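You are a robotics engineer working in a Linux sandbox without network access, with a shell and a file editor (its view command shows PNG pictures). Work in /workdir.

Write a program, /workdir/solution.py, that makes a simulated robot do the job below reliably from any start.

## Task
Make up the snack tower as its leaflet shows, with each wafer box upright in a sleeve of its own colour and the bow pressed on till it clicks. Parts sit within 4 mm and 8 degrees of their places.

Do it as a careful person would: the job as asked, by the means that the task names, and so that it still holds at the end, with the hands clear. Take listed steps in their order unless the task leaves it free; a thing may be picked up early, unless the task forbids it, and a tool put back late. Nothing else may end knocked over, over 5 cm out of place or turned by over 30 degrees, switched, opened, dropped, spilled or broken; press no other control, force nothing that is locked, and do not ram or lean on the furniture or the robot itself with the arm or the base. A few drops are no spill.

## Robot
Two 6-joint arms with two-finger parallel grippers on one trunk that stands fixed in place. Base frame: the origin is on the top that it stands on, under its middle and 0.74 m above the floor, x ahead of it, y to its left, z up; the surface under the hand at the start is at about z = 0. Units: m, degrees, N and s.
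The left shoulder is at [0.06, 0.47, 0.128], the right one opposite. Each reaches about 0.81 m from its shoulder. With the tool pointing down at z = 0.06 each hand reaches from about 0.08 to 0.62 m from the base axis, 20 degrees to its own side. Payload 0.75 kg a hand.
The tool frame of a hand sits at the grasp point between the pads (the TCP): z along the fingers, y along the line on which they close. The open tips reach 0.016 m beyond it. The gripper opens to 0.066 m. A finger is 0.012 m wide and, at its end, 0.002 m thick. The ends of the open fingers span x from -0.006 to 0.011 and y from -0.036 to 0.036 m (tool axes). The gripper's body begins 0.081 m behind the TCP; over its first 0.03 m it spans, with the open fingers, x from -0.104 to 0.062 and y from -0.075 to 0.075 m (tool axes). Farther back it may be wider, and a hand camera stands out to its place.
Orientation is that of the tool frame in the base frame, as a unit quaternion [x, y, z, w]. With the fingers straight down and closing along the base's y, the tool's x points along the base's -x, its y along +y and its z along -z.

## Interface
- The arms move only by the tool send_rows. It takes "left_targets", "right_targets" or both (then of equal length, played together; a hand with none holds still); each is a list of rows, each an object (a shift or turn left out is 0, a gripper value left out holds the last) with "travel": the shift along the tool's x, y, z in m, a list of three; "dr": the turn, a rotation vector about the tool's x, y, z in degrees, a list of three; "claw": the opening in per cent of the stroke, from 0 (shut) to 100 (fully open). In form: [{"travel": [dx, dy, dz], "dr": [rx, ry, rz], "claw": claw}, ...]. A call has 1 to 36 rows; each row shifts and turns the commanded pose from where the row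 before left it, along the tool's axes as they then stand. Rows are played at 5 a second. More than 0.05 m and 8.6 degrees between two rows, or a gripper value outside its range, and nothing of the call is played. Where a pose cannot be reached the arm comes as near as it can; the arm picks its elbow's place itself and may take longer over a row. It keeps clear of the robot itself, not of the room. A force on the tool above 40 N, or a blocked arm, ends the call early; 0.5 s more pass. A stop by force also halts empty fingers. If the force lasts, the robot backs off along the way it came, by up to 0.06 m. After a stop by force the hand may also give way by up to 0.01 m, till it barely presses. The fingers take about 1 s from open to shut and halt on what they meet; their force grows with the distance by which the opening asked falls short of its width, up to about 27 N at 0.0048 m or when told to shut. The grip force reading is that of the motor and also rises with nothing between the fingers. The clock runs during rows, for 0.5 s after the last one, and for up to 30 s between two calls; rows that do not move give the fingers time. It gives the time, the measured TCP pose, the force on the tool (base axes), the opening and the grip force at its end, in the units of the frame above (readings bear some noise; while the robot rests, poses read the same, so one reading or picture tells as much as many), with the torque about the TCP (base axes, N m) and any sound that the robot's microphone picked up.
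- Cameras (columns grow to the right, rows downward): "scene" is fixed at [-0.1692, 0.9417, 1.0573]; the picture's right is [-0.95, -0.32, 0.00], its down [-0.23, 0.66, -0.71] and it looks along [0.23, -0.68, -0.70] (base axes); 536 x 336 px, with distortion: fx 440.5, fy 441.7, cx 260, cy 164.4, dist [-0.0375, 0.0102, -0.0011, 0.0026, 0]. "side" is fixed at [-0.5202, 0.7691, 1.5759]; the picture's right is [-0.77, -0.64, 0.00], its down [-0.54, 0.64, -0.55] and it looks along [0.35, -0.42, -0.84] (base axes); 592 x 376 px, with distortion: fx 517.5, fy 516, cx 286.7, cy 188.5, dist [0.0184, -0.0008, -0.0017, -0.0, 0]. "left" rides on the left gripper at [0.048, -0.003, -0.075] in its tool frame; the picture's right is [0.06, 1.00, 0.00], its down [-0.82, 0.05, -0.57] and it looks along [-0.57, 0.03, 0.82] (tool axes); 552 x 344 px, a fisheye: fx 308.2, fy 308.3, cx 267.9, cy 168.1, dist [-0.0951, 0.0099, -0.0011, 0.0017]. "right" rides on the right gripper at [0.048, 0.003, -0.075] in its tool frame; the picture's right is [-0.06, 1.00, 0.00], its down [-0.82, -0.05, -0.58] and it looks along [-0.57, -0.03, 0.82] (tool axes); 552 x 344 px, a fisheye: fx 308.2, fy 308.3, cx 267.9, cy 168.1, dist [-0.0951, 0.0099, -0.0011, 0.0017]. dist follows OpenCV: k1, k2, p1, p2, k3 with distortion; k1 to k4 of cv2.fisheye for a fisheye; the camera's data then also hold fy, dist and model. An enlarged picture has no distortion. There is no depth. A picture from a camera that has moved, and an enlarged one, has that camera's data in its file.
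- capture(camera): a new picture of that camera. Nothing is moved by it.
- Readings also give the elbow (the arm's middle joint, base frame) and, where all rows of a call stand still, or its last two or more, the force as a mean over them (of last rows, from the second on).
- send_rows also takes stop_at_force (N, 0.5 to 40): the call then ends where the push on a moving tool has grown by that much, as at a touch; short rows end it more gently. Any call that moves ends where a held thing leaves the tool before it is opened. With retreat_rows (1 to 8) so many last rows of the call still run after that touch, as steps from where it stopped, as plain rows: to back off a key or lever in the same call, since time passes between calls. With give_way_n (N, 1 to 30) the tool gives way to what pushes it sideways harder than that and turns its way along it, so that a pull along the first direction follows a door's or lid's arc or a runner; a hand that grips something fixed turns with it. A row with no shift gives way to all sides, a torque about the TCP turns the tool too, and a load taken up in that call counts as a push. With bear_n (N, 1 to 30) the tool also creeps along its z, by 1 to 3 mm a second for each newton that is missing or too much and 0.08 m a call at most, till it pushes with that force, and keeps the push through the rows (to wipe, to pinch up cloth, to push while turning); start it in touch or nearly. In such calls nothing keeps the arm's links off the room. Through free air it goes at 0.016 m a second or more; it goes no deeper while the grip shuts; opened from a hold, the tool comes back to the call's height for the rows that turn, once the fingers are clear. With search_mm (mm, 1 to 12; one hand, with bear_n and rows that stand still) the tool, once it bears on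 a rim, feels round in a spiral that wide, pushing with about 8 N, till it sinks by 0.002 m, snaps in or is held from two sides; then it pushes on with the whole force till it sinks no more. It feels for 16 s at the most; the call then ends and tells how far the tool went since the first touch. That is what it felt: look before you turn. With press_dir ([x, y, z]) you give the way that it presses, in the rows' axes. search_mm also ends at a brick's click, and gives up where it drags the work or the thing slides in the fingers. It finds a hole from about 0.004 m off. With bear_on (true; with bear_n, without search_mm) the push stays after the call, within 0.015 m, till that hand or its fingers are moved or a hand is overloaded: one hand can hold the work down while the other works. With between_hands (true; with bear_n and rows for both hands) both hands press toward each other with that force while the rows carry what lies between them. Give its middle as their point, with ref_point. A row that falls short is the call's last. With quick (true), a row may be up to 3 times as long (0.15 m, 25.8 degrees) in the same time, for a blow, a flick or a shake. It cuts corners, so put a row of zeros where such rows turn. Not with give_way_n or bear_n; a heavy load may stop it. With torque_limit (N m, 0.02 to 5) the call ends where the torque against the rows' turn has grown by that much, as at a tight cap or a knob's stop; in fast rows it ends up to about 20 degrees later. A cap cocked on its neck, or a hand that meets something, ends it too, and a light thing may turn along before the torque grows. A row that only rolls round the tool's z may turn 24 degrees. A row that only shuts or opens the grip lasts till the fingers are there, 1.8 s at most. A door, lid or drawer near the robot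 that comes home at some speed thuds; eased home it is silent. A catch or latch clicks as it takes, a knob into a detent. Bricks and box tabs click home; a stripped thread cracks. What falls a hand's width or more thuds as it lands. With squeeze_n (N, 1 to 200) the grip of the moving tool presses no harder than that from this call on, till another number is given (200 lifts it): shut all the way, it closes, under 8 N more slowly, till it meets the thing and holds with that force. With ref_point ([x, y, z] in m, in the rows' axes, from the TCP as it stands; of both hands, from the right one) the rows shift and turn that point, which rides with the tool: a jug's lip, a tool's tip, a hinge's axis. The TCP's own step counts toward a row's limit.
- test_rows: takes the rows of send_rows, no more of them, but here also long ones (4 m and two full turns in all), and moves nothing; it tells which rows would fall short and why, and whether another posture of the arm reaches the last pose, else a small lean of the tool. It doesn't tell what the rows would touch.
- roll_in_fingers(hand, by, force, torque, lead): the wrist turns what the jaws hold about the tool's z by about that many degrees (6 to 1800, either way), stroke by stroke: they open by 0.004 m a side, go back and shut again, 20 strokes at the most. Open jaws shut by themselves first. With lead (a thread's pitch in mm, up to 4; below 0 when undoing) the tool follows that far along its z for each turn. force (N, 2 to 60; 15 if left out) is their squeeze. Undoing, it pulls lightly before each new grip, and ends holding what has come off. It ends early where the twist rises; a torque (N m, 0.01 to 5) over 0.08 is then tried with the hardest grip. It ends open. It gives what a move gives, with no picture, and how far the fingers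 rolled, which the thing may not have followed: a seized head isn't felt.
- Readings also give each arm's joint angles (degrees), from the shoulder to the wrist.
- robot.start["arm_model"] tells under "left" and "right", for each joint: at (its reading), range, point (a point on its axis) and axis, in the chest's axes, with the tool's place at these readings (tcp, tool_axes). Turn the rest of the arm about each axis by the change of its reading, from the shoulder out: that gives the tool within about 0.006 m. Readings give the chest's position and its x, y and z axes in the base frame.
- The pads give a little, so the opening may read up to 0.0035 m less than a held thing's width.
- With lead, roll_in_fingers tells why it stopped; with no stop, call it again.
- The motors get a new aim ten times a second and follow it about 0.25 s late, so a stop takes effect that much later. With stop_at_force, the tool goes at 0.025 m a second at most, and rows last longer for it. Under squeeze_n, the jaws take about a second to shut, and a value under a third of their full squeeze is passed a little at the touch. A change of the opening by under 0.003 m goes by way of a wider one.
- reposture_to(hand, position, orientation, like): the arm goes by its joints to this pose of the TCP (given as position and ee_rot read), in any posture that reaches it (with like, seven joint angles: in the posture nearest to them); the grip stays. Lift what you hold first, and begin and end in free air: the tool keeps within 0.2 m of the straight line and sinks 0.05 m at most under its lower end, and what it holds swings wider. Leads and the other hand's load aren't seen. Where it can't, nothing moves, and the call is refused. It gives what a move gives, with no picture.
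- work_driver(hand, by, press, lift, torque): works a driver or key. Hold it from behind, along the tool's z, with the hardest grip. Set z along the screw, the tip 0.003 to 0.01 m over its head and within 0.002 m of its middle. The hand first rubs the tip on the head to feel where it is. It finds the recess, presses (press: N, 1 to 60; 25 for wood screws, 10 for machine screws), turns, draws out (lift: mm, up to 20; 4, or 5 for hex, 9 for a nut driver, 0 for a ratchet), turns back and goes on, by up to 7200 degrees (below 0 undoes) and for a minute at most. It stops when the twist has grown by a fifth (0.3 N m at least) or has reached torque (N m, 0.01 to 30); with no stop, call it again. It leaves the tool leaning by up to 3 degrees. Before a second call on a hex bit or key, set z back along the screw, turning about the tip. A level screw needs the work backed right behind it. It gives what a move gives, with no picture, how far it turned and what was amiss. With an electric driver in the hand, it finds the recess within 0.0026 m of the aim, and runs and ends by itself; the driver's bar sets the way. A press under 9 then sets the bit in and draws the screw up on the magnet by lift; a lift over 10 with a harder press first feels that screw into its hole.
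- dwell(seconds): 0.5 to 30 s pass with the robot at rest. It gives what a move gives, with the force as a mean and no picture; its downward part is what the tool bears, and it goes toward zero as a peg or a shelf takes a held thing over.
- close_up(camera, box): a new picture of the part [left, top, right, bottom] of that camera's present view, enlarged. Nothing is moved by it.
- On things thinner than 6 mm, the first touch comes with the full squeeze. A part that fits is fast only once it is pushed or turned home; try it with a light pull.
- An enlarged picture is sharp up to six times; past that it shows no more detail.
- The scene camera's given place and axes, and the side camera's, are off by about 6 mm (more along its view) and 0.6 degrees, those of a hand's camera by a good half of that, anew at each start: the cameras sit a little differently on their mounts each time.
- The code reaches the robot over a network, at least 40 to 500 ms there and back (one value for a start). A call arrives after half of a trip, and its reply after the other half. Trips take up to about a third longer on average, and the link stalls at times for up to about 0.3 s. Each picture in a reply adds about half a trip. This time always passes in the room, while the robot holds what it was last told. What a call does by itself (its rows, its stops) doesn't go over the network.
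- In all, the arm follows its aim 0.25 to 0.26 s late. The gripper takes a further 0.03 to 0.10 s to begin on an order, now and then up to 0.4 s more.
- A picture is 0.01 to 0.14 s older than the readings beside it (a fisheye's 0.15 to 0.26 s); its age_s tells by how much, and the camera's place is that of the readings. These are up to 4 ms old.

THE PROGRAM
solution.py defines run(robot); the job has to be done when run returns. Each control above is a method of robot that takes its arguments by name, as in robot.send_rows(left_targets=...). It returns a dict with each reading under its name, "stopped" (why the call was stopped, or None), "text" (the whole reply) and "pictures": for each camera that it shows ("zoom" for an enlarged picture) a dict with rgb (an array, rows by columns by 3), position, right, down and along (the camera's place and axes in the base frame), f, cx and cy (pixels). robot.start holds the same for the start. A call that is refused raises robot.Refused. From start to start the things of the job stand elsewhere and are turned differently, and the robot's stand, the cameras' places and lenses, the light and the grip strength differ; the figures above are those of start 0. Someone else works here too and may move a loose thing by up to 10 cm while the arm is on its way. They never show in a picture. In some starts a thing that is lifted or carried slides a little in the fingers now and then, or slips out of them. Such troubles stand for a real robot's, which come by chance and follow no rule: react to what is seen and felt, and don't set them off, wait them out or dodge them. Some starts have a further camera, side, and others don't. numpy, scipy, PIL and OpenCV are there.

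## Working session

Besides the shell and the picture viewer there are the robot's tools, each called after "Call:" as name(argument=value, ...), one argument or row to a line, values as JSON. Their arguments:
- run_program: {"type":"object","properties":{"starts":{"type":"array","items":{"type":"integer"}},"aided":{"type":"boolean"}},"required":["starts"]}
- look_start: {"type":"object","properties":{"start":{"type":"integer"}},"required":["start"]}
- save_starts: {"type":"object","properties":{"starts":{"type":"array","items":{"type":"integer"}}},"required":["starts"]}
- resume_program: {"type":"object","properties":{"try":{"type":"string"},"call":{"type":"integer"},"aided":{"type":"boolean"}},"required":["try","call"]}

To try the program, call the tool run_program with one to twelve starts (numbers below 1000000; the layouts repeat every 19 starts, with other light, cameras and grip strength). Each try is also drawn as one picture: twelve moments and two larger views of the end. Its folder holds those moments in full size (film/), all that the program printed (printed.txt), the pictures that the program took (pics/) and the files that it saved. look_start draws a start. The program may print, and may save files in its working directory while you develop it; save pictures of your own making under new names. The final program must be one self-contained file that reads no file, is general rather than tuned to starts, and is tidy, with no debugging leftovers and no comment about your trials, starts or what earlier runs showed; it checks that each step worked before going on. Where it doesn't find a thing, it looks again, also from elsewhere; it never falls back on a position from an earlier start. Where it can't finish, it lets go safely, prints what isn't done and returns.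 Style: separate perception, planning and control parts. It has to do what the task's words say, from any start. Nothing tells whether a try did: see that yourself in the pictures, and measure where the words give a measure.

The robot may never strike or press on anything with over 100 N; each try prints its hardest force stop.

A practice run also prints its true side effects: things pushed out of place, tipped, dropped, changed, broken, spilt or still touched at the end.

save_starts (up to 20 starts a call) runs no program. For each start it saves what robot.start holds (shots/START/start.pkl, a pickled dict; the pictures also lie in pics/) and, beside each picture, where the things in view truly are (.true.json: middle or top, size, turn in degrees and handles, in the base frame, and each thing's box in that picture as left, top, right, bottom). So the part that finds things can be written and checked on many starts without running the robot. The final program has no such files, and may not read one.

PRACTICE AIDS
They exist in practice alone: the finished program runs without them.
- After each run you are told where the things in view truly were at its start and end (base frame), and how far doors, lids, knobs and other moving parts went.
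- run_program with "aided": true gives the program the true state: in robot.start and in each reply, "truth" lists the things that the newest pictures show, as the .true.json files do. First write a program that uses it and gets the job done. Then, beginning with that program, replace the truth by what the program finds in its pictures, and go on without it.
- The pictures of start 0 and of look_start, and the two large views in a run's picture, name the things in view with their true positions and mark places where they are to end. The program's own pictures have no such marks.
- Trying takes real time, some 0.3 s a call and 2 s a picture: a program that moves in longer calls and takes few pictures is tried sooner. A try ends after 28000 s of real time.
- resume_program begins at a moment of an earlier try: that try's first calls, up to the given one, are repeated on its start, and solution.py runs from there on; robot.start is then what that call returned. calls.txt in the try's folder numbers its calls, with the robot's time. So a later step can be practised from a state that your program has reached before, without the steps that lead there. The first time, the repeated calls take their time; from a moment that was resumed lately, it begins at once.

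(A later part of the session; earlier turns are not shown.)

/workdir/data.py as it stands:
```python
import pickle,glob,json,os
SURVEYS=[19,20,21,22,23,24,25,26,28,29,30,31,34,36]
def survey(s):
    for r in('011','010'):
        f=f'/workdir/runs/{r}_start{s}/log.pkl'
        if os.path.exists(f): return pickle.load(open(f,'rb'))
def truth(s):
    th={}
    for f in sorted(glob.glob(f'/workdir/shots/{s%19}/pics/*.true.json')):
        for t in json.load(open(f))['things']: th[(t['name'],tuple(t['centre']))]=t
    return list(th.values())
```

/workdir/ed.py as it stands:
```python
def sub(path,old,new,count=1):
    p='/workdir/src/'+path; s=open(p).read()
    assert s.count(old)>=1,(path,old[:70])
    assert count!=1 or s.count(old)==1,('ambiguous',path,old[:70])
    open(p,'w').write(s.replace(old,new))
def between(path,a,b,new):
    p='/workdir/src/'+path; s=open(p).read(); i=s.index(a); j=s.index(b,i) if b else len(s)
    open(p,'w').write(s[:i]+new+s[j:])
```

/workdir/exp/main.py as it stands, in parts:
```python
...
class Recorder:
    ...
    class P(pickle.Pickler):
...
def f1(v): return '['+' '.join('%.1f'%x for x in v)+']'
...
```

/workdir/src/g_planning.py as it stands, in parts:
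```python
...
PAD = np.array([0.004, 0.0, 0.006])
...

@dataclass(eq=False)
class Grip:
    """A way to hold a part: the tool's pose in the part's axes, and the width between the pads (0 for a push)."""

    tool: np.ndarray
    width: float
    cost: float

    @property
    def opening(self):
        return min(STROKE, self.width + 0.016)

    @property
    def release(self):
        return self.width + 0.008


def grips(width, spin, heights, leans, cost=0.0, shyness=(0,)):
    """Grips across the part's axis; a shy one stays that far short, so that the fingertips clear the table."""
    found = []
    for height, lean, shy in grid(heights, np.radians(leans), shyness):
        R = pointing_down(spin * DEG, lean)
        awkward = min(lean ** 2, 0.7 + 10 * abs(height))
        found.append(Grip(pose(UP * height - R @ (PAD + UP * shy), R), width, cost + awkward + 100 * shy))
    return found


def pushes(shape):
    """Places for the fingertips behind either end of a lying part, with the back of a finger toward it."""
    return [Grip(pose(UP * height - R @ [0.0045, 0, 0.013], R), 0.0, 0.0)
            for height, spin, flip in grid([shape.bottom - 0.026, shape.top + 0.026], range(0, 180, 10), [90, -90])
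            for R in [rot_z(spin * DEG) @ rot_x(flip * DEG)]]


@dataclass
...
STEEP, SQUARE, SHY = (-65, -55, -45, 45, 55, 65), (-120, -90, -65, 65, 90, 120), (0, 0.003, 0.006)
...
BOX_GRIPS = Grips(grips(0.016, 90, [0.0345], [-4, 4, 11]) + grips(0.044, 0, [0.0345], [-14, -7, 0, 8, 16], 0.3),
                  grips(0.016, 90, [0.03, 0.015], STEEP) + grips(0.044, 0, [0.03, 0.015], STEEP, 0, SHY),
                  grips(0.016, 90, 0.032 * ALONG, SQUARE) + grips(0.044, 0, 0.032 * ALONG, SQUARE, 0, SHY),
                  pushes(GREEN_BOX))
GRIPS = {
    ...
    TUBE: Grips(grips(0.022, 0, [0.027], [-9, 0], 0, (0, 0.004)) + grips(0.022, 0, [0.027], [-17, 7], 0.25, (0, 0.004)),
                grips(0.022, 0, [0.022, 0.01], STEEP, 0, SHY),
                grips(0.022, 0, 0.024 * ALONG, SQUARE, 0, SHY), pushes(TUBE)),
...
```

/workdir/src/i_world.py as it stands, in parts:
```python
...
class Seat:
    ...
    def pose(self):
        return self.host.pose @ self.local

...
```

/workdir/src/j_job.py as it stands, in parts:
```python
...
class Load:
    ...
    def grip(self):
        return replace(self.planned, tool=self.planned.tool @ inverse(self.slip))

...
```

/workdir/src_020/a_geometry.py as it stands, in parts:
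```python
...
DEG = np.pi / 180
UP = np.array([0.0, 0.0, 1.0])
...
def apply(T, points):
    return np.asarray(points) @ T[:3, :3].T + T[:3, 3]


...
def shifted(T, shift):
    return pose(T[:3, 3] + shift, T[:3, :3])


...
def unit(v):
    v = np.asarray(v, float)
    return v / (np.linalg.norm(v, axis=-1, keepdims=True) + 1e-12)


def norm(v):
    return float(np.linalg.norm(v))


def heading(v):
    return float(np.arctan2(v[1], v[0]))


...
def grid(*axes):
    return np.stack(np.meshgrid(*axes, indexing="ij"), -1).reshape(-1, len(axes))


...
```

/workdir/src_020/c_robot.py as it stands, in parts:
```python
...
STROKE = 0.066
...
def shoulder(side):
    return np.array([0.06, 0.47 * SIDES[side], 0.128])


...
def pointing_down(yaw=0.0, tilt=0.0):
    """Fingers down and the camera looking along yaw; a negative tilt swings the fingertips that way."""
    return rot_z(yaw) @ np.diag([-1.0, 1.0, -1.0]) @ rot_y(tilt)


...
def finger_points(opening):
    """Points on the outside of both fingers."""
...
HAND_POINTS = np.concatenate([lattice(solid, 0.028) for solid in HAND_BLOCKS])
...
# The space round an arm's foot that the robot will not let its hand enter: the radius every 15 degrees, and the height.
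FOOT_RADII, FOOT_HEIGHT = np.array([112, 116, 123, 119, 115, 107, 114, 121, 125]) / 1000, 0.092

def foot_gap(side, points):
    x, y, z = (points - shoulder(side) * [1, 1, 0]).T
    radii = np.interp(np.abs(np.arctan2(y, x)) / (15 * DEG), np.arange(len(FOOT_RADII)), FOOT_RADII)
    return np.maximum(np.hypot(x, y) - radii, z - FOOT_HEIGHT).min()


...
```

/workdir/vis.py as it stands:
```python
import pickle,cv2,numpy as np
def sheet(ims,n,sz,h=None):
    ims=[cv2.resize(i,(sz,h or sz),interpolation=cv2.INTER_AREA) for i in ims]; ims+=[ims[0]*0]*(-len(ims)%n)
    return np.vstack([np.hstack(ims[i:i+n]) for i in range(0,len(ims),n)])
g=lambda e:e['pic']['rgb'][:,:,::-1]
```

```bash
cd /workdir; export OMP_NUM_THREADS=1 OPENBLAS_NUM_THREADS=1; cat > /tmp/a.py <<'E'
exec(open('/workdir/dev.py').read())
import re
D,model=pickle.load(open('runs/019_start4/body.pkl','rb'))
print(D[3][2][:600])
sh=shoulder('right')*[1,1,0]; rows=[]; free=[]
for i,(path,op,t) in enumerate(D[:340]):
    m=re.search(r'\(row (\d+): ([^;]*); short by ([\d.]+) m and ([\d.]+)',t)
    k=int(m[1]) if m else len(path)
    if k<8: continue
    if m and float(m[4])<=.5 and 'body' in m[2]:
        T=shifted(path[k],unit(path[k-1][:3,3]-path[k][:3,3])*float(m[3])); blocked=1
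    else: T=path[k-1]; blocked=0
    F=apply(T,finger_points(op))-sh; H=apply(T,HAND_POINTS)-sh
    tip=F[F[:,2]<F[:,2].min()+.012]; r=np.hypot(tip[:,0],tip[:,1]); j=r.argmin()
    rows.append((blocked,tip[:,2].min()*1e3,heading(tip[j])/DEG,r[j]*1e3,foot_gap('right',F+sh)*1e3,foot_gap('right',H+sh)*1e3,np.hypot(H[:,0],H[:,1]).min()*1e3,np.arccos(-T[2,2])/DEG,op*1e3,np.hypot(F[:,0],F[:,1]).min()*1e3))
R=np.array(rows); R=R[(R[:,1]>45)&(R[:,5]>10)]
print('blocked ztip az rtip gapF gapH rH lean op rF')
for r in R[np.argsort(R[:,1])]: print(' '.join('%6.0f'%x for x in r))
E
python3 /tmp/a.py
```

```text
right hand would fall short: row 21, 22, 23, 24, 25, 26, 27, 28, 29 (row 21: the arm would meet the robot's body; short by 0.007 m and 0.0 degrees; no clear posture reaches the last pose from here)
blocked ztip az rtip gapF gapH rH lean op rF
     1     45     89    131     -1     25     80     12     38     94
     1     45     47    134     -4     25     82     12     38     97
     1     45     71    114     -7     32     78      4     38     89
     1     46     19    113     -5     32     78     12     66    113
     1     46     12    110     -6     32    116     36     38    110
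     1     46     80    118     -3     25     72     17     38     96
     1     47     55    126     -6     34     82      2     38     97
     1     47     49    126     -2     23     93     21     66    105
     1     47      1    130     -5     31     81      9     66     90
     1     48    -13    122     -2     20    107     36     38    113
     1     48     37    137     -3     26     76     17     38    101
     1     48     20    127     -5     35     76      3     38    104
     1     48    -19    128     -1     28     99     21     66    105
     1     48     80    123     -3     32     73      9     38     98
     1     48     37    132     -5     33     87      8     38     99
     1     48     70    119     -5     30     50     11     38     93
     1     49     -9    125     -3     37     83      0     38     97
     1     49     81    123     -3     36     60      2     38     91
     1     50    -12    119     -2     34     83      8     38    111
     1     50     45    124     -5     35     95      8     38    104
     1     51     -7    116     -1     38     78      8     38    113
     1     51    100    115     -4     21    114     39     38    113
     1     51     66    124     -1     38     73      5     38     99
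     1     52     97    128     -3     36     82      9     38     95
     1     52     99    123     -6     28     75     22     38    101
     1     53      9    126     -2     40     76      2     38     92
     1     53    106    130     -4     39     94      7     66     98
     1     53    104    116     -7     22    119     40     38    115
     1     54     30    125     -4     34     95     19     38    105
     1     54     11    118     -2     27     97     29     38    108
     1     55    105    117     -6     11     99     41     38    108
     1     55     35    132     -1     37     42     12     66     98
     1     55     47    124     -3     43     75      2     66    107
     1     56     46    123     -6     43     74      5     38     92
     1     56     58    122     -7     38     63     11     38     90
     1     56     13    119     -4     37     72     14     38     98
     1     57      8    113     -5     35     95     18     38    108
     1     57      2    117     -3     32     68     16     38     94
     1     57    117    134     -6     40     42     10     38     96
     1     57     -2    111     -2     37     86     16     38    110
     1     57      2    115     -6     45     62      4     38     86
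     1     57    108    132     -1     23     69     23     38     94
     1     57     95    137      3     42     16      8     38    107
     1     57    -24    143      5     39     21     13     38    110
     1     57     76    110     -5     42     86     13     66     88
     1     58     21    121     -5     44     55      8     38     99
     1     58     25    123     -5     43     97      8     66    101
     1     59     -2    115     -5     47     70      2     38     86
     1     60     11    119     -5     40     71     14     38     97
     1     60      9    115     -7     38     78     17     38     95
     1     60     74    107     -8     40     64     12     38     81
     1     60     59    129     -2     12     59     32     38     83
     1     60     97    124     -3     44     84      9     66     90
     1     60     80    108    -10     47     57      3     38     83
     1     61     63    144     14     42     12     13     38    113
     1     61    -20    128     -3     44     90      9     66     94
     1     61    117    124     -6     28     24     22     38     90
     1     61     72    110     -6     46     65     13     38     91
     1     61     33    123     -6     45     83     13     38     98
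     1     62     68    109     -6     38     54     16     38     78
     1     62    -11    123     -1     31     90     26     66    102
     1     62     -1    117     -1     47     89     16     38    117
     1     63    -12    122     -2     25     85     42     38    103
     1     64     86    115     -5     51     63      4     38     88
     1     64    104    123     -5     50     80      4     38     98
     1     64     69    116     -6     48     56     10     38     81
     1     64     80    140     12     48     12      9     38    108
     1     64     78    110     -6     49     71      8     66     83
     1     64    112    126     -3     48     73     11     66     90
     1     65     62    114     -6     53     71      0     38     86
     1     65     45    118     -1     47    101     21     38    118
     1     65     46    117     -2     44    115     25     66    117
     1     65    119    126     -6     53     91      0     66     94
     1     65     49    120     -2     50     80     13     38     95
     1     66     33    117     -6     47     94     18     38    117
     1     66     94    117     -6     50     62      9     38     88
     1     66    -13    115     -5     54     64      2     38     97
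     1     66     -3    114     -4     54     81      2     38     92
     1     67     67    110     -6     40     53     17     38     73
     1     67     -6    116     -1     51     74     12     38     91
     1     67    -19    118     -3     49     91     12     38    101
     1     68     27    121     -4     55     71      5     38     92
     1     68     -5    114     -3     26     75     38     38     94
     1     68    105    121     -4     56     71      2     38     97
     1     69     82    108     -5     56     61      3     38     99
     1     70     35    116     -7     55     51      8     38     94
     1     70     52    115     -6     34     57     23     38     83
     1     70    -15    127      0     19     55     34     38     78
     1     71     38    120     -5     53     62     10     38     88
     1     71     90    111     -3     44    112     44     66    111
     1     71      8    109     -5     38     12     22     38     74
     1     72    108    120     -6     59     72      2     38     90
     1     72     86    113     -3     51     61     13     38     87
     1     72     49    116     -6     51     62     13     38     79
     1     72     16    116     -5     60     79      2     66     91
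     1     73    103    117     -3     48     70     19     38     96
     1     73    -11    117     -2     60     70      2     38     88
     1     73     35    116     -6     50     69     15     38     95
     1     73     92    110     -5     50     89     20     38    110
     1     73     20    118     -5     60     65      4     38     91
     1     74     33    121     -5     59     45      7     38     86
     1     75     63    108     -5     58     60     10     38     83
     1     75     28    115     -7     52     69     15     38     90
     1     75     88    112     -5     34     87     36     38     98
     1     75     62    109     -5     63     56      1     38     81
     1     76     55    108     -4     52     54     15     38     80
     1     76      3    104     -8     60     62      9     66     73
     1     76     11    111     -4     61     72      7     38    105
     1     76     94    113     -4     57     64     11     38     77
     1     78     64    105     -5     36     71     35     38     85
     1     78     20    112     -3     56     28     17     38     71
     1     78     53    106     -5     47     50     21     38     67
     1     78     -2    111     -2     64     60      5     38     86
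     1     78     66    101     -6     61     53     10     38     79
     1     79     68     98     -8     61     50     11     38     76
     1     79     92    111     -4     66     58      2     38     84
     1     80     60    109     -6     68     58      3     38     79
     1     80     63    106     -6     48     82     36     38    106
     1     80     58    109     -4     49     71     21     38     87
     1     81     21    113     -5     68     66      3     38     83
     1     82     52    116     -1     68     35      7     38     99
     1     82     74     98     -6     61     44     13     38     62
     1     82     52    109     -6     57     97     22     66     97
     1     82    105    113     -5     67     77      9     66     88
     1     82     34    115     -4     63     53     12     38     82
     1     83     76     97     -6     62     41     13     38     67
     1     83     -4    104     -4     65     56     12     38     82
     1     83     41    116     -2     69     54      7     38     95
     1     84     37    105     -7     67     68     10     38    105
     1     85    -14    115     -1     73     12      1     66     95
     1     85     10    107     -4     73     68      2     38     76
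     1     85     41    104     -7     73     53      1     38     77
     1     85     91    109     -3     59     75     18     66     87
     1     86     62     88     -6     74     35      1     38     74
     1     86    -10    107     -4     65     56     13     38     82
     1     86     15     85     -6     67     52     13     66     61
     1     87    109    114     -3     73     66      4     38     78
     1     87     77     98     -3     65     73     17     38     98
     1     87     68     90     -5     63     72     19     38     89
     1     87     74    100     -4     72     38      8     38     82
     1     87     81    100     -5     68     44     11     38     65
     1     88     64     88     -4     74     44      4     38     81
     1     88     71     97     -4     74     52      5     38     89
     1     88     73     97     -3     66     72     17     66     97
     1     88     69     85     -4     59     27     19     38     53
     1     88     19     72     -4     73     16      8     38     50
     1     88     31     83     -4     76     30      0     38     70
     1     89     52     72     -3     72     26     11     38     36
     1     89    112     83     -3     59     36     20     38     59
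     1     91     80     70     -1     70     20     12     38     33
     1     91     72     64     -1     77     43      3     38     42
     1     92     35     65     -0     57     59     28     38     65
     1     92     90     67     -0     73     33     13     38     45
     1     92     78     70      0     44     89     44     38     70
     1     93     51     70      1     75     12     13     38     37
```

```bash
cd /workdir; export OMP_NUM_THREADS=1 OPENBLAS_NUM_THREADS=1; cat > /tmp/a.py <<'E'
exec(open('/workdir/dev.py').read())
import re
D,model=pickle.load(open('runs/019_start4/body.pkl','rb'))
sh=shoulder('right')*[1,1,0]; S=[]
for i,(path,op,t) in enumerate(D[:340]):
    m=re.search(r'\(row (\d+): ([^;]*); short by ([\d.]+) m and ([\d.]+)',t)
    if m and int(m[1])>=8 and float(m[4])<=.5 and 'body' in m[2]:
        k=int(m[1]); T=shifted(path[k],unit(path[k-1][:3,3]-path[k][:3,3])*float(m[3]))
        F=apply(T,finger_points(op))-sh; H=apply(T,HAND_POINTS)-sh
        if foot_gap('right',H+sh)>.008 and np.hypot(H[:,0],H[:,1]).min()>.025: S.append(F)
S=np.array(S); print(S.shape)
def gap(x,P):
    h,rho=x[:2]; rad=np.interp(np.abs(np.arctan2(P[...,1],P[...,0]))/(15*DEG),np.arange(9),x[2:11])
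    a,b=np.hypot(P[...,0],P[...,1])-rad+rho,P[...,2]-h+rho
    return (np.hypot(np.maximum(a,0),np.maximum(b,0))+np.minimum(np.maximum(a,b),0)-rho).min(-1)
x0=np.r_[.092,.02,FOOT_RADII]
s=least_squares(lambda x:np.r_[gap(x,S),.02*(x-x0)],x0,loss='soft_l1',f_scale=.001,x_scale=.01); print(f1(s.x*1e3),np.percentile(gap(s.x,S)*1e3,[0,2,10,50,90,98,100]))
def gap2(x,P):
    e=np.stack([np.abs(P[...,0]-x[4])-x[2],np.abs(P[...,1])-x[3],P[...,2]-x[0]],-1)
    return (np.linalg.norm(np.maximum(e,0),axis=-1)+np.minimum(e.max(-1),0)-x[1]).min(-1)
x0=np.r_[.07,.02,.08,.08,0]
s=least_squares(lambda x:np.r_[gap2(x,S),.02*(x-x0)],x0,loss='soft_l1',f_scale=.001,x_scale=.01); print(f1(s.x*1e3),np.percentile(gap2(s.x,S)*1e3,[0,2,10,50,90,98,100]))
E
python3 /tmp/a.py
```

```text
(222, 108, 3)
[87.0 -10.3 107.4 114.4 118.6 116.7 110.7 100.4 111.3 117.3 119.1] [-5.55 -3.46 -2.18  0.01  2.21  4.84 11.28]
[100.7 -13.3 101.1 112.8 19.7] [-19.46 -14.65  -9.8    0.05   8.32  10.67  13.17]
```

```bash
cd /workdir; export OMP_NUM_THREADS=1 OPENBLAS_NUM_THREADS=1; python3 - <<'E'
from ed import *
sub('c_robot.py',"np.array([112, 116, 123, 119, 115, 107, 114, 121, 125]) / 1000, 0.092","np.array([111, 116, 122, 119, 114, 105, 114, 120, 123]) / 1000, 0.09")
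between('g_planning.py','@dataclass(eq=False)\nclass Grip:','def pushes(shape):','''@dataclass(eq=False)
class Grip:
    """A way to hold a part: the tool's pose in the part's axes, and the width between the pads (0 for a push)."""

    tool: np.ndarray
    width: float
    cost: float
    play: float = 0.016

    @property
    def opening(self):
        return min(STROKE, self.width + self.play)

    @property
    def release(self):
        return self.width + 0.008


def grips(width, spin, heights, leans, cost=0.0, shyness=(0,)):
    """Grips across the part's axis; a shy one stays that far short, so that the fingertips clear the table."""
    found = []
    for height, lean, shy in grid(heights, np.radians(leans), shyness):
        R = pointing_down(spin * DEG, lean)
        awkward = min(lean ** 2, 0.7 + 10 * abs(height))
        found.append(Grip(pose(UP * height - R @ (PAD + UP * shy), R), width, cost + awkward + 100 * shy))
    return found


def cramped(choice, offsets):
    """The same grips with barely open fingers and off the part's middle, for parts that stand in a tight place."""
    return [Grip(grip.tool @ pose([offset, 0, 0]), grip.width, grip.cost + 2, 0.009) for grip in choice for offset in offsets]


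''')
sub('g_planning.py',"""grips(0.016, 90, [0.03, 0.015], STEEP) + grips(0.044, 0, [0.03, 0.015], STEEP, 0, SHY),""",
"""grips(0.016, 90, [0.03, 0.015], STEEP) + grips(0.044, 0, [0.03, 0.015], STEEP, 0, SHY)
                  + cramped(grips(0.016, 90, [0.041], [-25, -10, 10, 25]), (-0.015, 0.015))
                  + cramped(grips(0.044, 0, [0.041], [-25, -10, 10, 25]), (-0.003, 0.003)),""")
sub('g_planning.py',"""grips(0.022, 0, [0.022, 0.01], STEEP, 0, SHY),""","""grips(0.022, 0, [0.022, 0.01], STEEP, 0, SHY) + cramped(grips(0.022, 0, [0.031], [-30, -15, 15, 30]), [0]),""")
E
python3 - <<'E'
from data import *
import numpy as np
for s in range(19):
    for t in truth(s):
        if t['name'] in('wafer box','sweet tube','ribbon bow','upper tier'):
            x,y,z=t['centre']; r=np.hypot(x-.06,abs(y)-.47)
            if r<.16 or np.hypot(x,y)<.13 or r>.56: print(s,t['name'],t['centre'],'r %.0f az %.0f'%(r*1e3,np.degrees(np.arctan2(.47-abs(y),x-.06))),t['yaw'],t['tilt'])
E
python3 t_plan.py t 13 32 51 70 89 108 127 146
```

```text
0 sweet tube [0.104, -0.329, 0.038] r 148 az 73 106.0 0
0 sweet tube [0.175, -0.359, 0.038] r 160 az 44 157.0 0
1 wafer box [0.421, -0.019, 0.057] r 578 az 51 -100.0 0
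1 wafer box [0.071, 0.105, 0.008] r 365 az 88 107.0 90
3 sweet tube [0.192, -0.408, 0.011] r 146 az 25 -1.0 90
4 sweet tube [0.118, -0.359, 0.038] r 125 az 62 -166.0 0
5 sweet tube [-0.003, -0.115, 0.038] r 361 az 100 8.0 0
5 sweet tube [0.177, -0.395, 0.038] r 139 az 33 42.0 0
6 wafer box [0.088, 0.327, 0.048] r 146 az 79 105.0 0
7 sweet tube [0.114, -0.32, 0.011] r 159 az 70 90.0 90
8 wafer box [0.189, 0.419, 0.008] r 139 az 22 24.0 90
8 sweet tube [0.461, -0.057, 0.047] r 576 az 46 -126.0 0
9 wafer box [0.403, 0.003, 0.057] r 579 az 54 -47.0 0
9 wafer box [0.09, 0.314, 0.008] r 159 az 79 75.0 90
10 wafer box [0.196, 0.393, 0.008] r 156 az 30 5.0 90
11 wafer box [0.194, 0.423, 0.008] r 142 az 19 165.0 90
11 sweet tube [0.151, -0.368, 0.038] r 137 az 48 90.0 0
12 wafer box [0.416, -0.009, 0.057] r 582 az 52 -44.0 0
12 sweet tube [0.21, -0.42, 0.038] r 158 az 18 4.0 0
13 wafer box [0.141, 0.369, 0.048] r 129 az 51 9.0 0
13 sweet tube [0.17, -0.373, 0.038] r 147 az 41 -64.0 0
14 sweet tube [0.154, -0.374, 0.038] r 134 az 46 -154.0 0
14 sweet tube [0.131, -0.35, 0.011] r 139 az 59 1.0 90
15 wafer box [0.118, 0.348, 0.048] r 135 az 65 34.0 0
16 sweet tube [0.086, -0.354, 0.038] r 119 az 77 0.0 0
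17 wafer box [0.431, 0.019, 0.057] r 584 az 51 78.0 0
17 wafer box [0.118, 0.358, 0.048] r 126 az 63 32.0 0
18 wafer box [0.173, 0.364, 0.048] r 155 az 43 -1.0 0
18 wafer box [0.507, 0.129, 0.057] r 562 az 37 91.0 0
18 ribbon bow [0.455, 0.062, 0.033] r 568 az 46 92.0 0
13 11s grL>3.6 orL^4.3
32 4s grL^4.3 FAIL no way is found to bring a orange box to its place or[131.0 372.4 47.5]
51 10s grL^4.3
70 5s orL^4.3 FAIL no way is found to bring a orange box to its place or[136.7 374.8 47.5]
89 4s grL^4.3 FAIL no way is found to bring a orange box to its place or[143.2 376.0 47.5]
108 12s orL>3.6 orL^4.3
127 11s orL^4.3
146 11s orL=3.3 grL^4.3
```

```bash
cd /workdir && ls && wc -l src/*.py && cat build.sh
```

```text
__pycache__
build.sh
cal.pkl
calib_tower.py
cols.py
data.py
dev.py
devlib.py
dump.py
ed.py
eng.py
errm.py
exp
fingerfit.py
found.pkl
held.pkl
mk_held.py
mon.sh
pics
runs
shots
sight.pkl
solution.py
src
src_020
start0
stats.py
t1.py
t2.py
t3.py
t_b.py
t_body.py
t_bow.py
t_cal.py
t_cal2.py
t_cal3.py
t_col.py
t_ctl.py
t_dims.py
t_find.py
t_plan.py
t_stock.py
t_sync.py
t_tier.py
t_track.py
tower_fits.pkl
v
vis.py
   124 src/a_geometry.py
   179 src/b_kit.py
   102 src/c_robot.py
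   278 src/d_vision.py
   117 src/e_calibration.py
   224 src/f_finding.py
   403 src/g_planning.py
   135 src/h_arm.py
   182 src/i_world.py
   466 src/j_job.py
  2210 total
#!/bin/bash
# usage: build.sh [STEPS] [RESUME]  -> solution.py (dev harness)
cd /workdir; cat src/[a-y]_*.py exp/main.py > solution.py; echo "STEPS=${1:-0}; RESUME=${2:-None}" >> solution.py; python3 -m py_compile solution.py && wc -l solution.py
```

```bash
cd /workdir && cat src/a_geometry.py src/b_kit.py src/c_robot.py
```

```text
import copy
import itertools
from contextlib import suppress
from dataclasses import dataclass, replace
from functools import cached_property

import cv2
import numpy as np
from scipy import ndimage
from scipy.optimize import least_squares
from scipy.sparse.csgraph import dijkstra
from scipy.spatial.distance import cdist
from scipy.spatial.transform import Rotation

# ======================================================================
# Geometry helpers
# ======================================================================

DEG = np.pi / 180
UP = np.array([0.0, 0.0, 1.0])


def rot_x(a):
    c, s = np.cos(a), np.sin(a)
    return np.array([[1, 0, 0], [0, c, -s], [0, s, c]])


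def rot_y(a):
    c, s = np.cos(a), np.sin(a)
    return np.array([[c, 0, s], [0, 1, 0], [-s, 0, c]])


def rot_z(a):
    c, s = np.cos(a), np.sin(a)
    return np.array([[c, -s, 0], [s, c, 0], [0, 0, 1]])


def rot_exp(vector):
    return cv2.Rodrigues(np.array(vector, float))[0]


def rot_log(R):
    return Rotation.from_matrix(R).as_rotvec()


def pose(p=(0, 0, 0), R=None):
    T = np.eye(4)
    T[:3, 3] = p
    if R is not None:
        T[:3, :3] = R
    return T


def inverse(T):
    return pose(-T[:3, :3].T @ T[:3, 3], T[:3, :3].T)


def apply(T, points):
    return np.asarray(points) @ T[:3, :3].T + T[:3, 3]


def nudged(T, step):
    """T shifted by step[:3] and turned about its own origin by step[3:], in the outer axes."""
    return pose(T[:3, 3] + step[:3], rot_exp(step[3:]) @ T[:3, :3])


def shifted(T, shift):
    return pose(T[:3, 3] + shift, T[:3, :3])


def levelled(T):
    return pose(T[:3, 3], rot_z(heading(T[:, 0])))


def step_between(A, B):
    return np.r_[B[:3, 3] - A[:3, 3], rot_log(B[:3, :3] @ A[:3, :3].T)]


def unit(v):
    v = np.asarray(v, float)
    return v / (np.linalg.norm(v, axis=-1, keepdims=True) + 1e-12)


def norm(v):
    return float(np.linalg.norm(v))


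def heading(v):
    return float(np.arctan2(v[1], v[0]))


def wrapped(angle, period=2 * np.pi):
    return (angle + period / 2) % period - period / 2


def grid(*axes):
    return np.stack(np.meshgrid(*axes, indexing="ij"), -1).reshape(-1, len(axes))


def spread_over(half, spacing):
    """Middles of equal cells that cover -half to half."""
    count = max(2, round(2 * half / spacing))
    return half * ((2 * np.arange(count) + 1) / count - 1)


def joined(pieces):
    return [np.concatenate(column) for column in zip(*pieces)]


def densified(polygon, count):
    return np.concatenate([np.linspace(a, b, count, endpoint=False) for a, b in zip(polygon, np.roll(polygon, -1, 0))])


def segment(a, b):
    """Sample points along a straight line, with its direction at each."""
    a, b = np.array(a, float), np.array(b, float)
    count = int(np.clip(norm(b - a) / 0.004, 1, 16))
    return a + np.outer((np.arange(count) + 0.5) / count, b - a), np.tile(unit(b - a), (count, 1))


def circle(radius, height):
    """Sample points along a level circle, with its direction at each."""
    a = np.linspace(0, 2 * np.pi, int(np.clip(radius / 0.0007, 12, 72)), endpoint=False)
    return np.c_[radius * np.cos(a), radius * np.sin(a), 0 * a + height], np.c_[-np.sin(a), np.cos(a), 0 * a]


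# ======================================================================
# Models: the parts of the kit
# ======================================================================

GREEN, ORANGE, PURPLE, RED, PINK, GOLD, WOOD, BLACK, GREY, ANY = range(10)


@dataclass
class Solid:
    """A block or a cylinder of one colour; with a wall it is an open sleeve or ring."""

    colour: int
    frame: np.ndarray
    half: np.ndarray
    round: bool = False
    wall: float = 0.0

    def moved(self, T):
        return replace(self, frame=T @ self.frame)

    @property
    def corners(self):
        """Points round the lower and then round the upper face."""
        a = np.linspace(0, 2 * np.pi, max(16, int(self.half[0] / 0.0015)), endpoint=False)
        ring = np.c_[np.cos(a), np.sin(a)] if self.round else [(1, 1), (-1, 1), (-1, -1), (1, -1)]
        return apply(self.frame, [(x, y, z) for z in (-1, 1) for x, y in ring] * self.half)

    def hit(self, eye, rays):
        """How far each ray runs before it meets the solid (inf where it misses)."""
        origin, rays = apply(inverse(self.frame), eye), rays @ self.frame[:3, :3] + 1e-12
        middle, spread = -origin[2] / rays[:, 2], self.half[2] / np.abs(rays[:, 2])
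        enter, leave = self._crossing(origin, rays, self.half)
        enter, leave = np.maximum(enter, middle - spread), np.minimum(leave, middle + spread)
        if self.wall:
            hole_enter, hole_leave = self._crossing(origin, rays, self.half - self.wall)
            enter = np.where((hole_enter < enter) & (enter < hole_leave), hole_leave, enter)
        return np.where((0 < enter) & (enter < leave), enter, np.inf)

    def _crossing(self, origin, rays, half):
        if self.round:
            a, b = (rays[:, :2] ** 2).sum(1), rays[:, :2] @ origin[:2]
            square = b * b - a * (origin[:2] @ origin[:2] - half[0] ** 2)
            root = np.sign(square) * np.sqrt(np.abs(square))
            return (-b - root) / a, (-b + root) / a
        middle, spread = -origin[:2] / rays[:, :2], half[:2] / np.abs(rays[:, :2])
        return (middle - spread).max(1), (middle + spread).min(1)

    def distance(self, points):
        """Signed distance of points from the solid, its hole taken as filled."""
        local = np.abs(apply(inverse(self.frame), points))
        if self.round:
            local = np.stack([np.hypot(local[..., 0], local[..., 1]), 0 * local[..., 1], local[..., 2]], -1)
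        excess = local - self.half * [1, 1e3 if self.round else 1, 1]
        return np.linalg.norm(np.maximum(excess, 0), axis=-1) + np.minimum(excess.max(-1), 0)

    def edges(self, eye):
        """Points along the edges and the outline as seen from the eye, with the edges' directions."""
        x, y, z = self.half
        levels = [(0, z), (0, -z)] + ([(self.wall, z)] if self.wall else [])
        if self.round:
            origin = apply(inverse(self.frame), eye)
            turn = np.arccos(min(0.9, x / (np.hypot(*origin[:2]) + 1e-9)))
            uprights = [(x * np.cos(a), x * np.sin(a)) for a in heading(origin) + np.array([-turn, turn])]
            pieces = [circle(x - inset, level) for inset, level in levels]
        else:
            signs = np.array([(1, 1), (-1, 1), (-1, -1), (1, -1), (1, 1)])
            uprights = signs[:4] * (x, y)
            pieces = [segment([*a * (x - inset, y - inset), level], [*b * (x - inset, y - inset), level])
                      for inset, level in levels for a, b in zip(signs, signs[1:])]
        pieces += [segment([*at, -z], [*at, z]) for at in uprights]
        points, directions = joined(pieces)
        return apply(self.frame, points), directions @ self.frame[:3, :3].T

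    def patches(self):
        """Points spread over the outer faces, each with its outward normal scaled by its area."""
        spacing = min(0.025, np.sqrt(np.prod(np.sort(self.half)[1:])) / 2.6)
        ticks = [spread_over(h, spacing) for h in self.half]
        pieces = []
        for axis, sign in itertools.product([2] if self.round else range(3), (-1, 1)):
            face = grid(*[[sign * self.half[i]] if i == axis else ticks[i] for i in range(3)])
            area = 4 * self.half.prod() / self.half[axis] / len(face)
            if self.round:
                face = face[np.hypot(face[:, 0], face[:, 1]) < self.half[0]]
            if axis < 2 or not self.wall:
                pieces.append((face, np.tile(sign * area * np.eye(3)[axis], (len(face), 1))))
        if self.round:
            angle, height = grid(np.arange(12) * 30 * DEG, ticks[2]).T
            outward = np.c_[np.cos(angle), np.sin(angle), 0 * angle]
            area = 4 * np.pi * self.half[0] * self.half[2] / len(angle)
            pieces.append((outward * self.half[0] + np.outer(height, UP), outward * area))
        points, normals = joined(pieces)
        return apply(self.frame, points), normals @ self.frame[:3, :3].T


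def block(colour, size, bottom, top, at=(0, 0), yaw=0.0, wall=0.0):
    half = np.array([*size, top - bottom]) / 2
    return Solid(colour, pose([*at, (bottom + top) / 2], rot_z(yaw)), half, False, wall)


def cylinder(colour, diameter, bottom, top, at=(0, 0), wall=0.0):
    return replace(block(colour, (diameter, diameter), bottom, top, at, wall=wall), round=True)


def cast(solids, eye, rays):
    """Distance and colour of what each ray meets first."""
    distances = np.array([solid.hit(eye, rays) for solid in solids])
    colours = np.array([solid.colour for solid in solids])[distances.argmin(0)]
    nearest = distances.min(0)
    return nearest, np.where(np.isfinite(nearest), colours, ANY)


class Shape:
    """A rigid body made of solids.

    marks are the solids whose colour gives it away, rests the orientations in which it can lie on the table,
    and period the turn about its own z after which it looks the same (0 for a round thing).
    """

    def __init__(self, name, solids, marks=None, rests=(), period=2 * np.pi):
        self.name, self.solids, self.period = name, solids, period
        self.rests, self.colour = [np.eye(3), *rests], solids[0].colour
        self.corners = np.concatenate([solid.corners for solid in solids])
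        self.bottom, self.top = self.corners[:, 2].min(), self.corners[:, 2].max()
        patches = [(*s.patches(), s.colour) for s in marks or solids]
        self.points, self.normals, self.colours = joined([(p, n, np.full(len(p), c)) for p, n, c in patches])

    def at(self, T):
        return [solid.moved(T) for solid in self.solids]

    def moved(self, T):
        """The same body, described in other axes."""
        other = copy.copy(self)
        other.solids, other.corners = self.at(T), apply(T, self.corners)
        other.points, other.normals = apply(T, self.points), self.normals @ T[:3, :3].T
        return other

    def resting(self, R, xy, ground):
        """The pose with the orientation R whose lowest point touches the ground."""
        return pose([*xy, ground - (self.corners @ R[2]).min()], R)


def around(radius, angle):
    return radius * np.cos(angle), radius * np.sin(angle)


BOARD_TOP = 0.009
DISC, SLEEVE_TOP, POST_TOP = 0.008, 0.0337, 0.1103
SLEEVES = [block((ORANGE, GREEN)[k % 2], (0.0235, 0.0518), DISC, SLEEVE_TOP, around(0.0644, a), a, 0.0027)
           for k, a in enumerate((30 + 60 * np.arange(6)) * DEG)]
POST = cylinder(PINK, 0.054, DISC, POST_TOP)
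BASE = Shape("tower base", [cylinder(GOLD, 0.196, 0, DISC), POST, *SLEEVES], [POST, *SLEEVES])
PEG = Shape("peg", [block(WOOD, (0.0196, 0.0196), POST_TOP, 0.121), block(WOOD, (0.013, 0.013), 0.121, 0.127)])

TRAY, RING_TOP, KNOB_TOP, PIN_TOP = 0.005, 0.026, 0.063, 0.073
RINGS = [cylinder(PINK, 0.0299, TRAY, RING_TOP, around(0.047, a), 0.0023) for a in (45 + 90 * np.arange(4)) * DEG]
KNOB = block(PINK, (0.0278, 0.0278), TRAY, KNOB_TOP)
TIER = Shape("upper tier", [KNOB, *RINGS, cylinder(GOLD, 0.156, 0, TRAY), cylinder(WOOD, 0.007, KNOB_TOP, PIN_TOP)],
             [KNOB, *RINGS], period=90 * DEG)

GREEN_BOX, ORANGE_BOX = (Shape(f"{name} box", [block(colour, (0.016, 0.044), -0.0475, 0.0475)], None,
                               [rot_y(90 * DEG), rot_x(90 * DEG)], np.pi)
                         for name, colour in (("green", GREEN), ("orange", ORANGE)))
TUBE = Shape("tube", [cylinder(PURPLE, 0.022, -0.038, 0.038)], None, [rot_y(90 * DEG)], 0)
STEM = cylinder(RED, 0.0215, 0, 0.025)
BOW = Shape("bow", [cylinder(RED, 0.038, 0.025, 0.037), cylinder(RED, 0.029, 0.037, 0.046), STEM], None, [rot_y(70 * DEG)], 0)

PLANK = block(WOOD, (0.3, 0.64), 0, BOARD_TOP)
HOLDERS = ([block(WOOD, (0.029, 0.057), BOARD_TOP, 0.021, at, wall=0.005) for at in grid([-0.089, 0, 0.089], [0.19, 0.275])]
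           + [cylinder(WOOD, 0.035, BOARD_TOP, 0.021, (-0.109 + 0.032 * (k % 2), -0.152 - 0.047 * k), 0.005)
              for k in range(4)])
BOARD = Shape("board", [PLANK, *HOLDERS], [PLANK])

CARD = pose(R=rot_y(-62 * DEG))
DRAWINGS = [solid.moved(CARD) for solid in (cylinder(GOLD, 0.104, 0, 0.0005, (0.068, -0.124)),
                                            block(ORANGE, (0.04, 0.03), 0, 0.0005, (0.046, 0.044)),
                                            block(GREEN, (0.04, 0.02), 0, 0.0005, (0.045, 0.011)))]
LEAFLET = Shape("leaflet", [block(ANY, (0.3, 0.42), -0.17, 0, (0.15, 0)).moved(CARD), DRAWINGS[0]], DRAWINGS)


# ======================================================================
# Models: the robot
# ======================================================================

SIDES = {"left": 1, "right": -1}
UPPER_ARM, FOREARM, HAND = np.hypot(0.3, 0.06), 0.3, 0.2
ELBOW_BEND = np.arctan2(0.06, 0.3)
LOWEST = np.radians([-165, -98, 30, -165, 14, -165])
HIGHEST = np.radians([165, 66, 170, 165, 120, 165])
STROKE = 0.066

# Outline of one finger as its hand's camera sees it, from the inner base round the tip (y from the pad).
FINGER_OUTLINE = np.array([[-22.65, 6.15, -45], [-0.6, 0.1, 16], [9.7, 0.15, 16], [17.35, 19.95, -25],
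                           [25, 30, -42], [22, 34, -62], [-20, 34, -66], [-24, 6, -62]]) / 1000


def shoulder(side):
    return np.array([0.06, 0.47 * SIDES[side], 0.128])


def arm_points(side, q):
    """Elbow, wrist and tool orientation at the joint angles q."""
    turned = rot_z(q[0])
    forearm = turned @ rot_y(q[1] + q[2])
    elbow = shoulder(side) + turned @ rot_y(q[1] + ELBOW_BEND)[:, 2] * UPPER_ARM
    return elbow, elbow + forearm[:, 2] * FOREARM, forearm @ rot_z(q[3]) @ rot_y(q[4]) @ rot_z(q[5])


def tool_pose(side, q):
    _, wrist, R = arm_points(side, q)
    return pose(wrist + R[:, 2] * HAND, R)


def joints_for(side, T):
    """Joint angles for a tool pose, elbow up; a pose out of reach gives the stretched arm."""
    wrist = T[:3, 3] - T[:3, 2] * HAND - shoulder(side)
    bend = np.arccos(np.clip((wrist @ wrist - UPPER_ARM ** 2 - FOREARM ** 2) / (2 * UPPER_ARM * FOREARM), -1, 1))
    lean = (np.arctan2(np.hypot(*wrist[:2]), wrist[2])
            - np.arctan2(FOREARM * np.sin(bend), UPPER_ARM + FOREARM * np.cos(bend)))
    M = (rot_z(heading(wrist)) @ rot_y(lean + bend)).T @ T[:3, :3]
    return np.array([heading(wrist), lean - ELBOW_BEND, bend + ELBOW_BEND, np.arctan2(M[1, 2], M[0, 2]),
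                     np.arccos(np.clip(M[2, 2], -1, 1)), np.arctan2(M[2, 1], -M[2, 0])])


def within_limits(q):
    return bool(np.all((LOWEST < q) & (q < HIGHEST)))


def pointing_down(yaw=0.0, tilt=0.0):
    """Fingers down and the camera looking along yaw; a negative tilt swings the fingertips that way."""
    return rot_z(yaw) @ np.diag([-1.0, 1.0, -1.0]) @ rot_y(tilt)


def finger_outlines(opening):
    return [(FINGER_OUTLINE + [0, opening / 2, 0]) * [1, sign, 1] for sign in (1, -1)]


def finger_points(opening):
    """Points on the outside of both fingers."""
    z = np.array([16, 10, 3, -5, -14, -24, -35, -45, -60])
    far, near = np.maximum(-0.6 - 0.361 * (16 - z), -24), 9.7 + 0.186 * (16 - z)
    thickness = np.interp(-z, [-16, 3, 25, 45], [2, 12, 20, 30])
    one = np.concatenate([np.c_[far + u * (near - far), v * thickness, z] for u, v in grid([0, 0.5, 1], [0, 1])]) / 1000
    return np.concatenate([(one + [0, opening / 2, 0]) * [1, sign, 1] for sign in (1, -1)])


def spanning(x, y, z):
    """A black block from its extents in millimetres."""
    low, high = np.array([x, y, z]).T / 1000
    return Solid(BLACK, pose((low + high) / 2), (high - low) / 2)


def lattice(solid, spacing):
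    """Points all over the surface of a block."""
    points = grid(*[np.linspace(-1, 1, int(2 * half / spacing) + 2) for half in solid.half])
    return apply(solid.frame, points[np.abs(points).max(1) == 1] * solid.half)


HAND_BLOCKS = [spanning((-20, 18), (-75, 75), (-88, -64)), spanning((-39, 62), (-23, 23), (-92, -69)),
               spanning((-113, -39), (-23, 23), (-134, -92)), spanning((-39, 25), (-35, 35), (-230, -90))]
HAND_POINTS = np.concatenate([lattice(solid, 0.028) for solid in HAND_BLOCKS])
ROBOT_STAND = [cylinder(BLACK, 0.108, 0, 0.07), cylinder(BLACK, 0.05, 0, 0.8)] + [
    cylinder(BLACK, diameter, 0, height, shoulder(side)[:2])
    for side in SIDES for diameter, height in ((0.2, 0.015), (0.12, 0.16))]
# The space round an arm's foot that the robot will not let its hand enter: the radius every 15 degrees, and the height.
FOOT_RADII, FOOT_HEIGHT = np.array([111, 116, 122, 119, 114, 105, 114, 120, 123]) / 1000, 0.09


def foot_gap(side, points):
    x, y, z = (points - shoulder(side) * [1, 1, 0]).T
    radii = np.interp(np.abs(np.arctan2(y, x)) / (15 * DEG), np.arange(len(FOOT_RADII)), FOOT_RADII)
    return np.maximum(np.hypot(x, y) - radii, z - FOOT_HEIGHT).min()


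def arm_solids(side, q, opening):
    """The hand, the fingers and the forearm as obstacles."""
    fingers = [spanning((-12, 16), sorted([sign * 500 * opening, sign * (500 * opening + 16)]), (-64, 16)) for sign in (1, -1)]
    elbow, wrist, _ = arm_points(side, q)
    forearm = cylinder(BLACK, 0.08, 0, FOREARM).moved(pose(elbow, rot_z(q[0]) @ rot_y(q[1] + q[2])))
    return [solid.moved(tool_pose(side, q)) for solid in HAND_BLOCKS + fingers] + [forearm]
```

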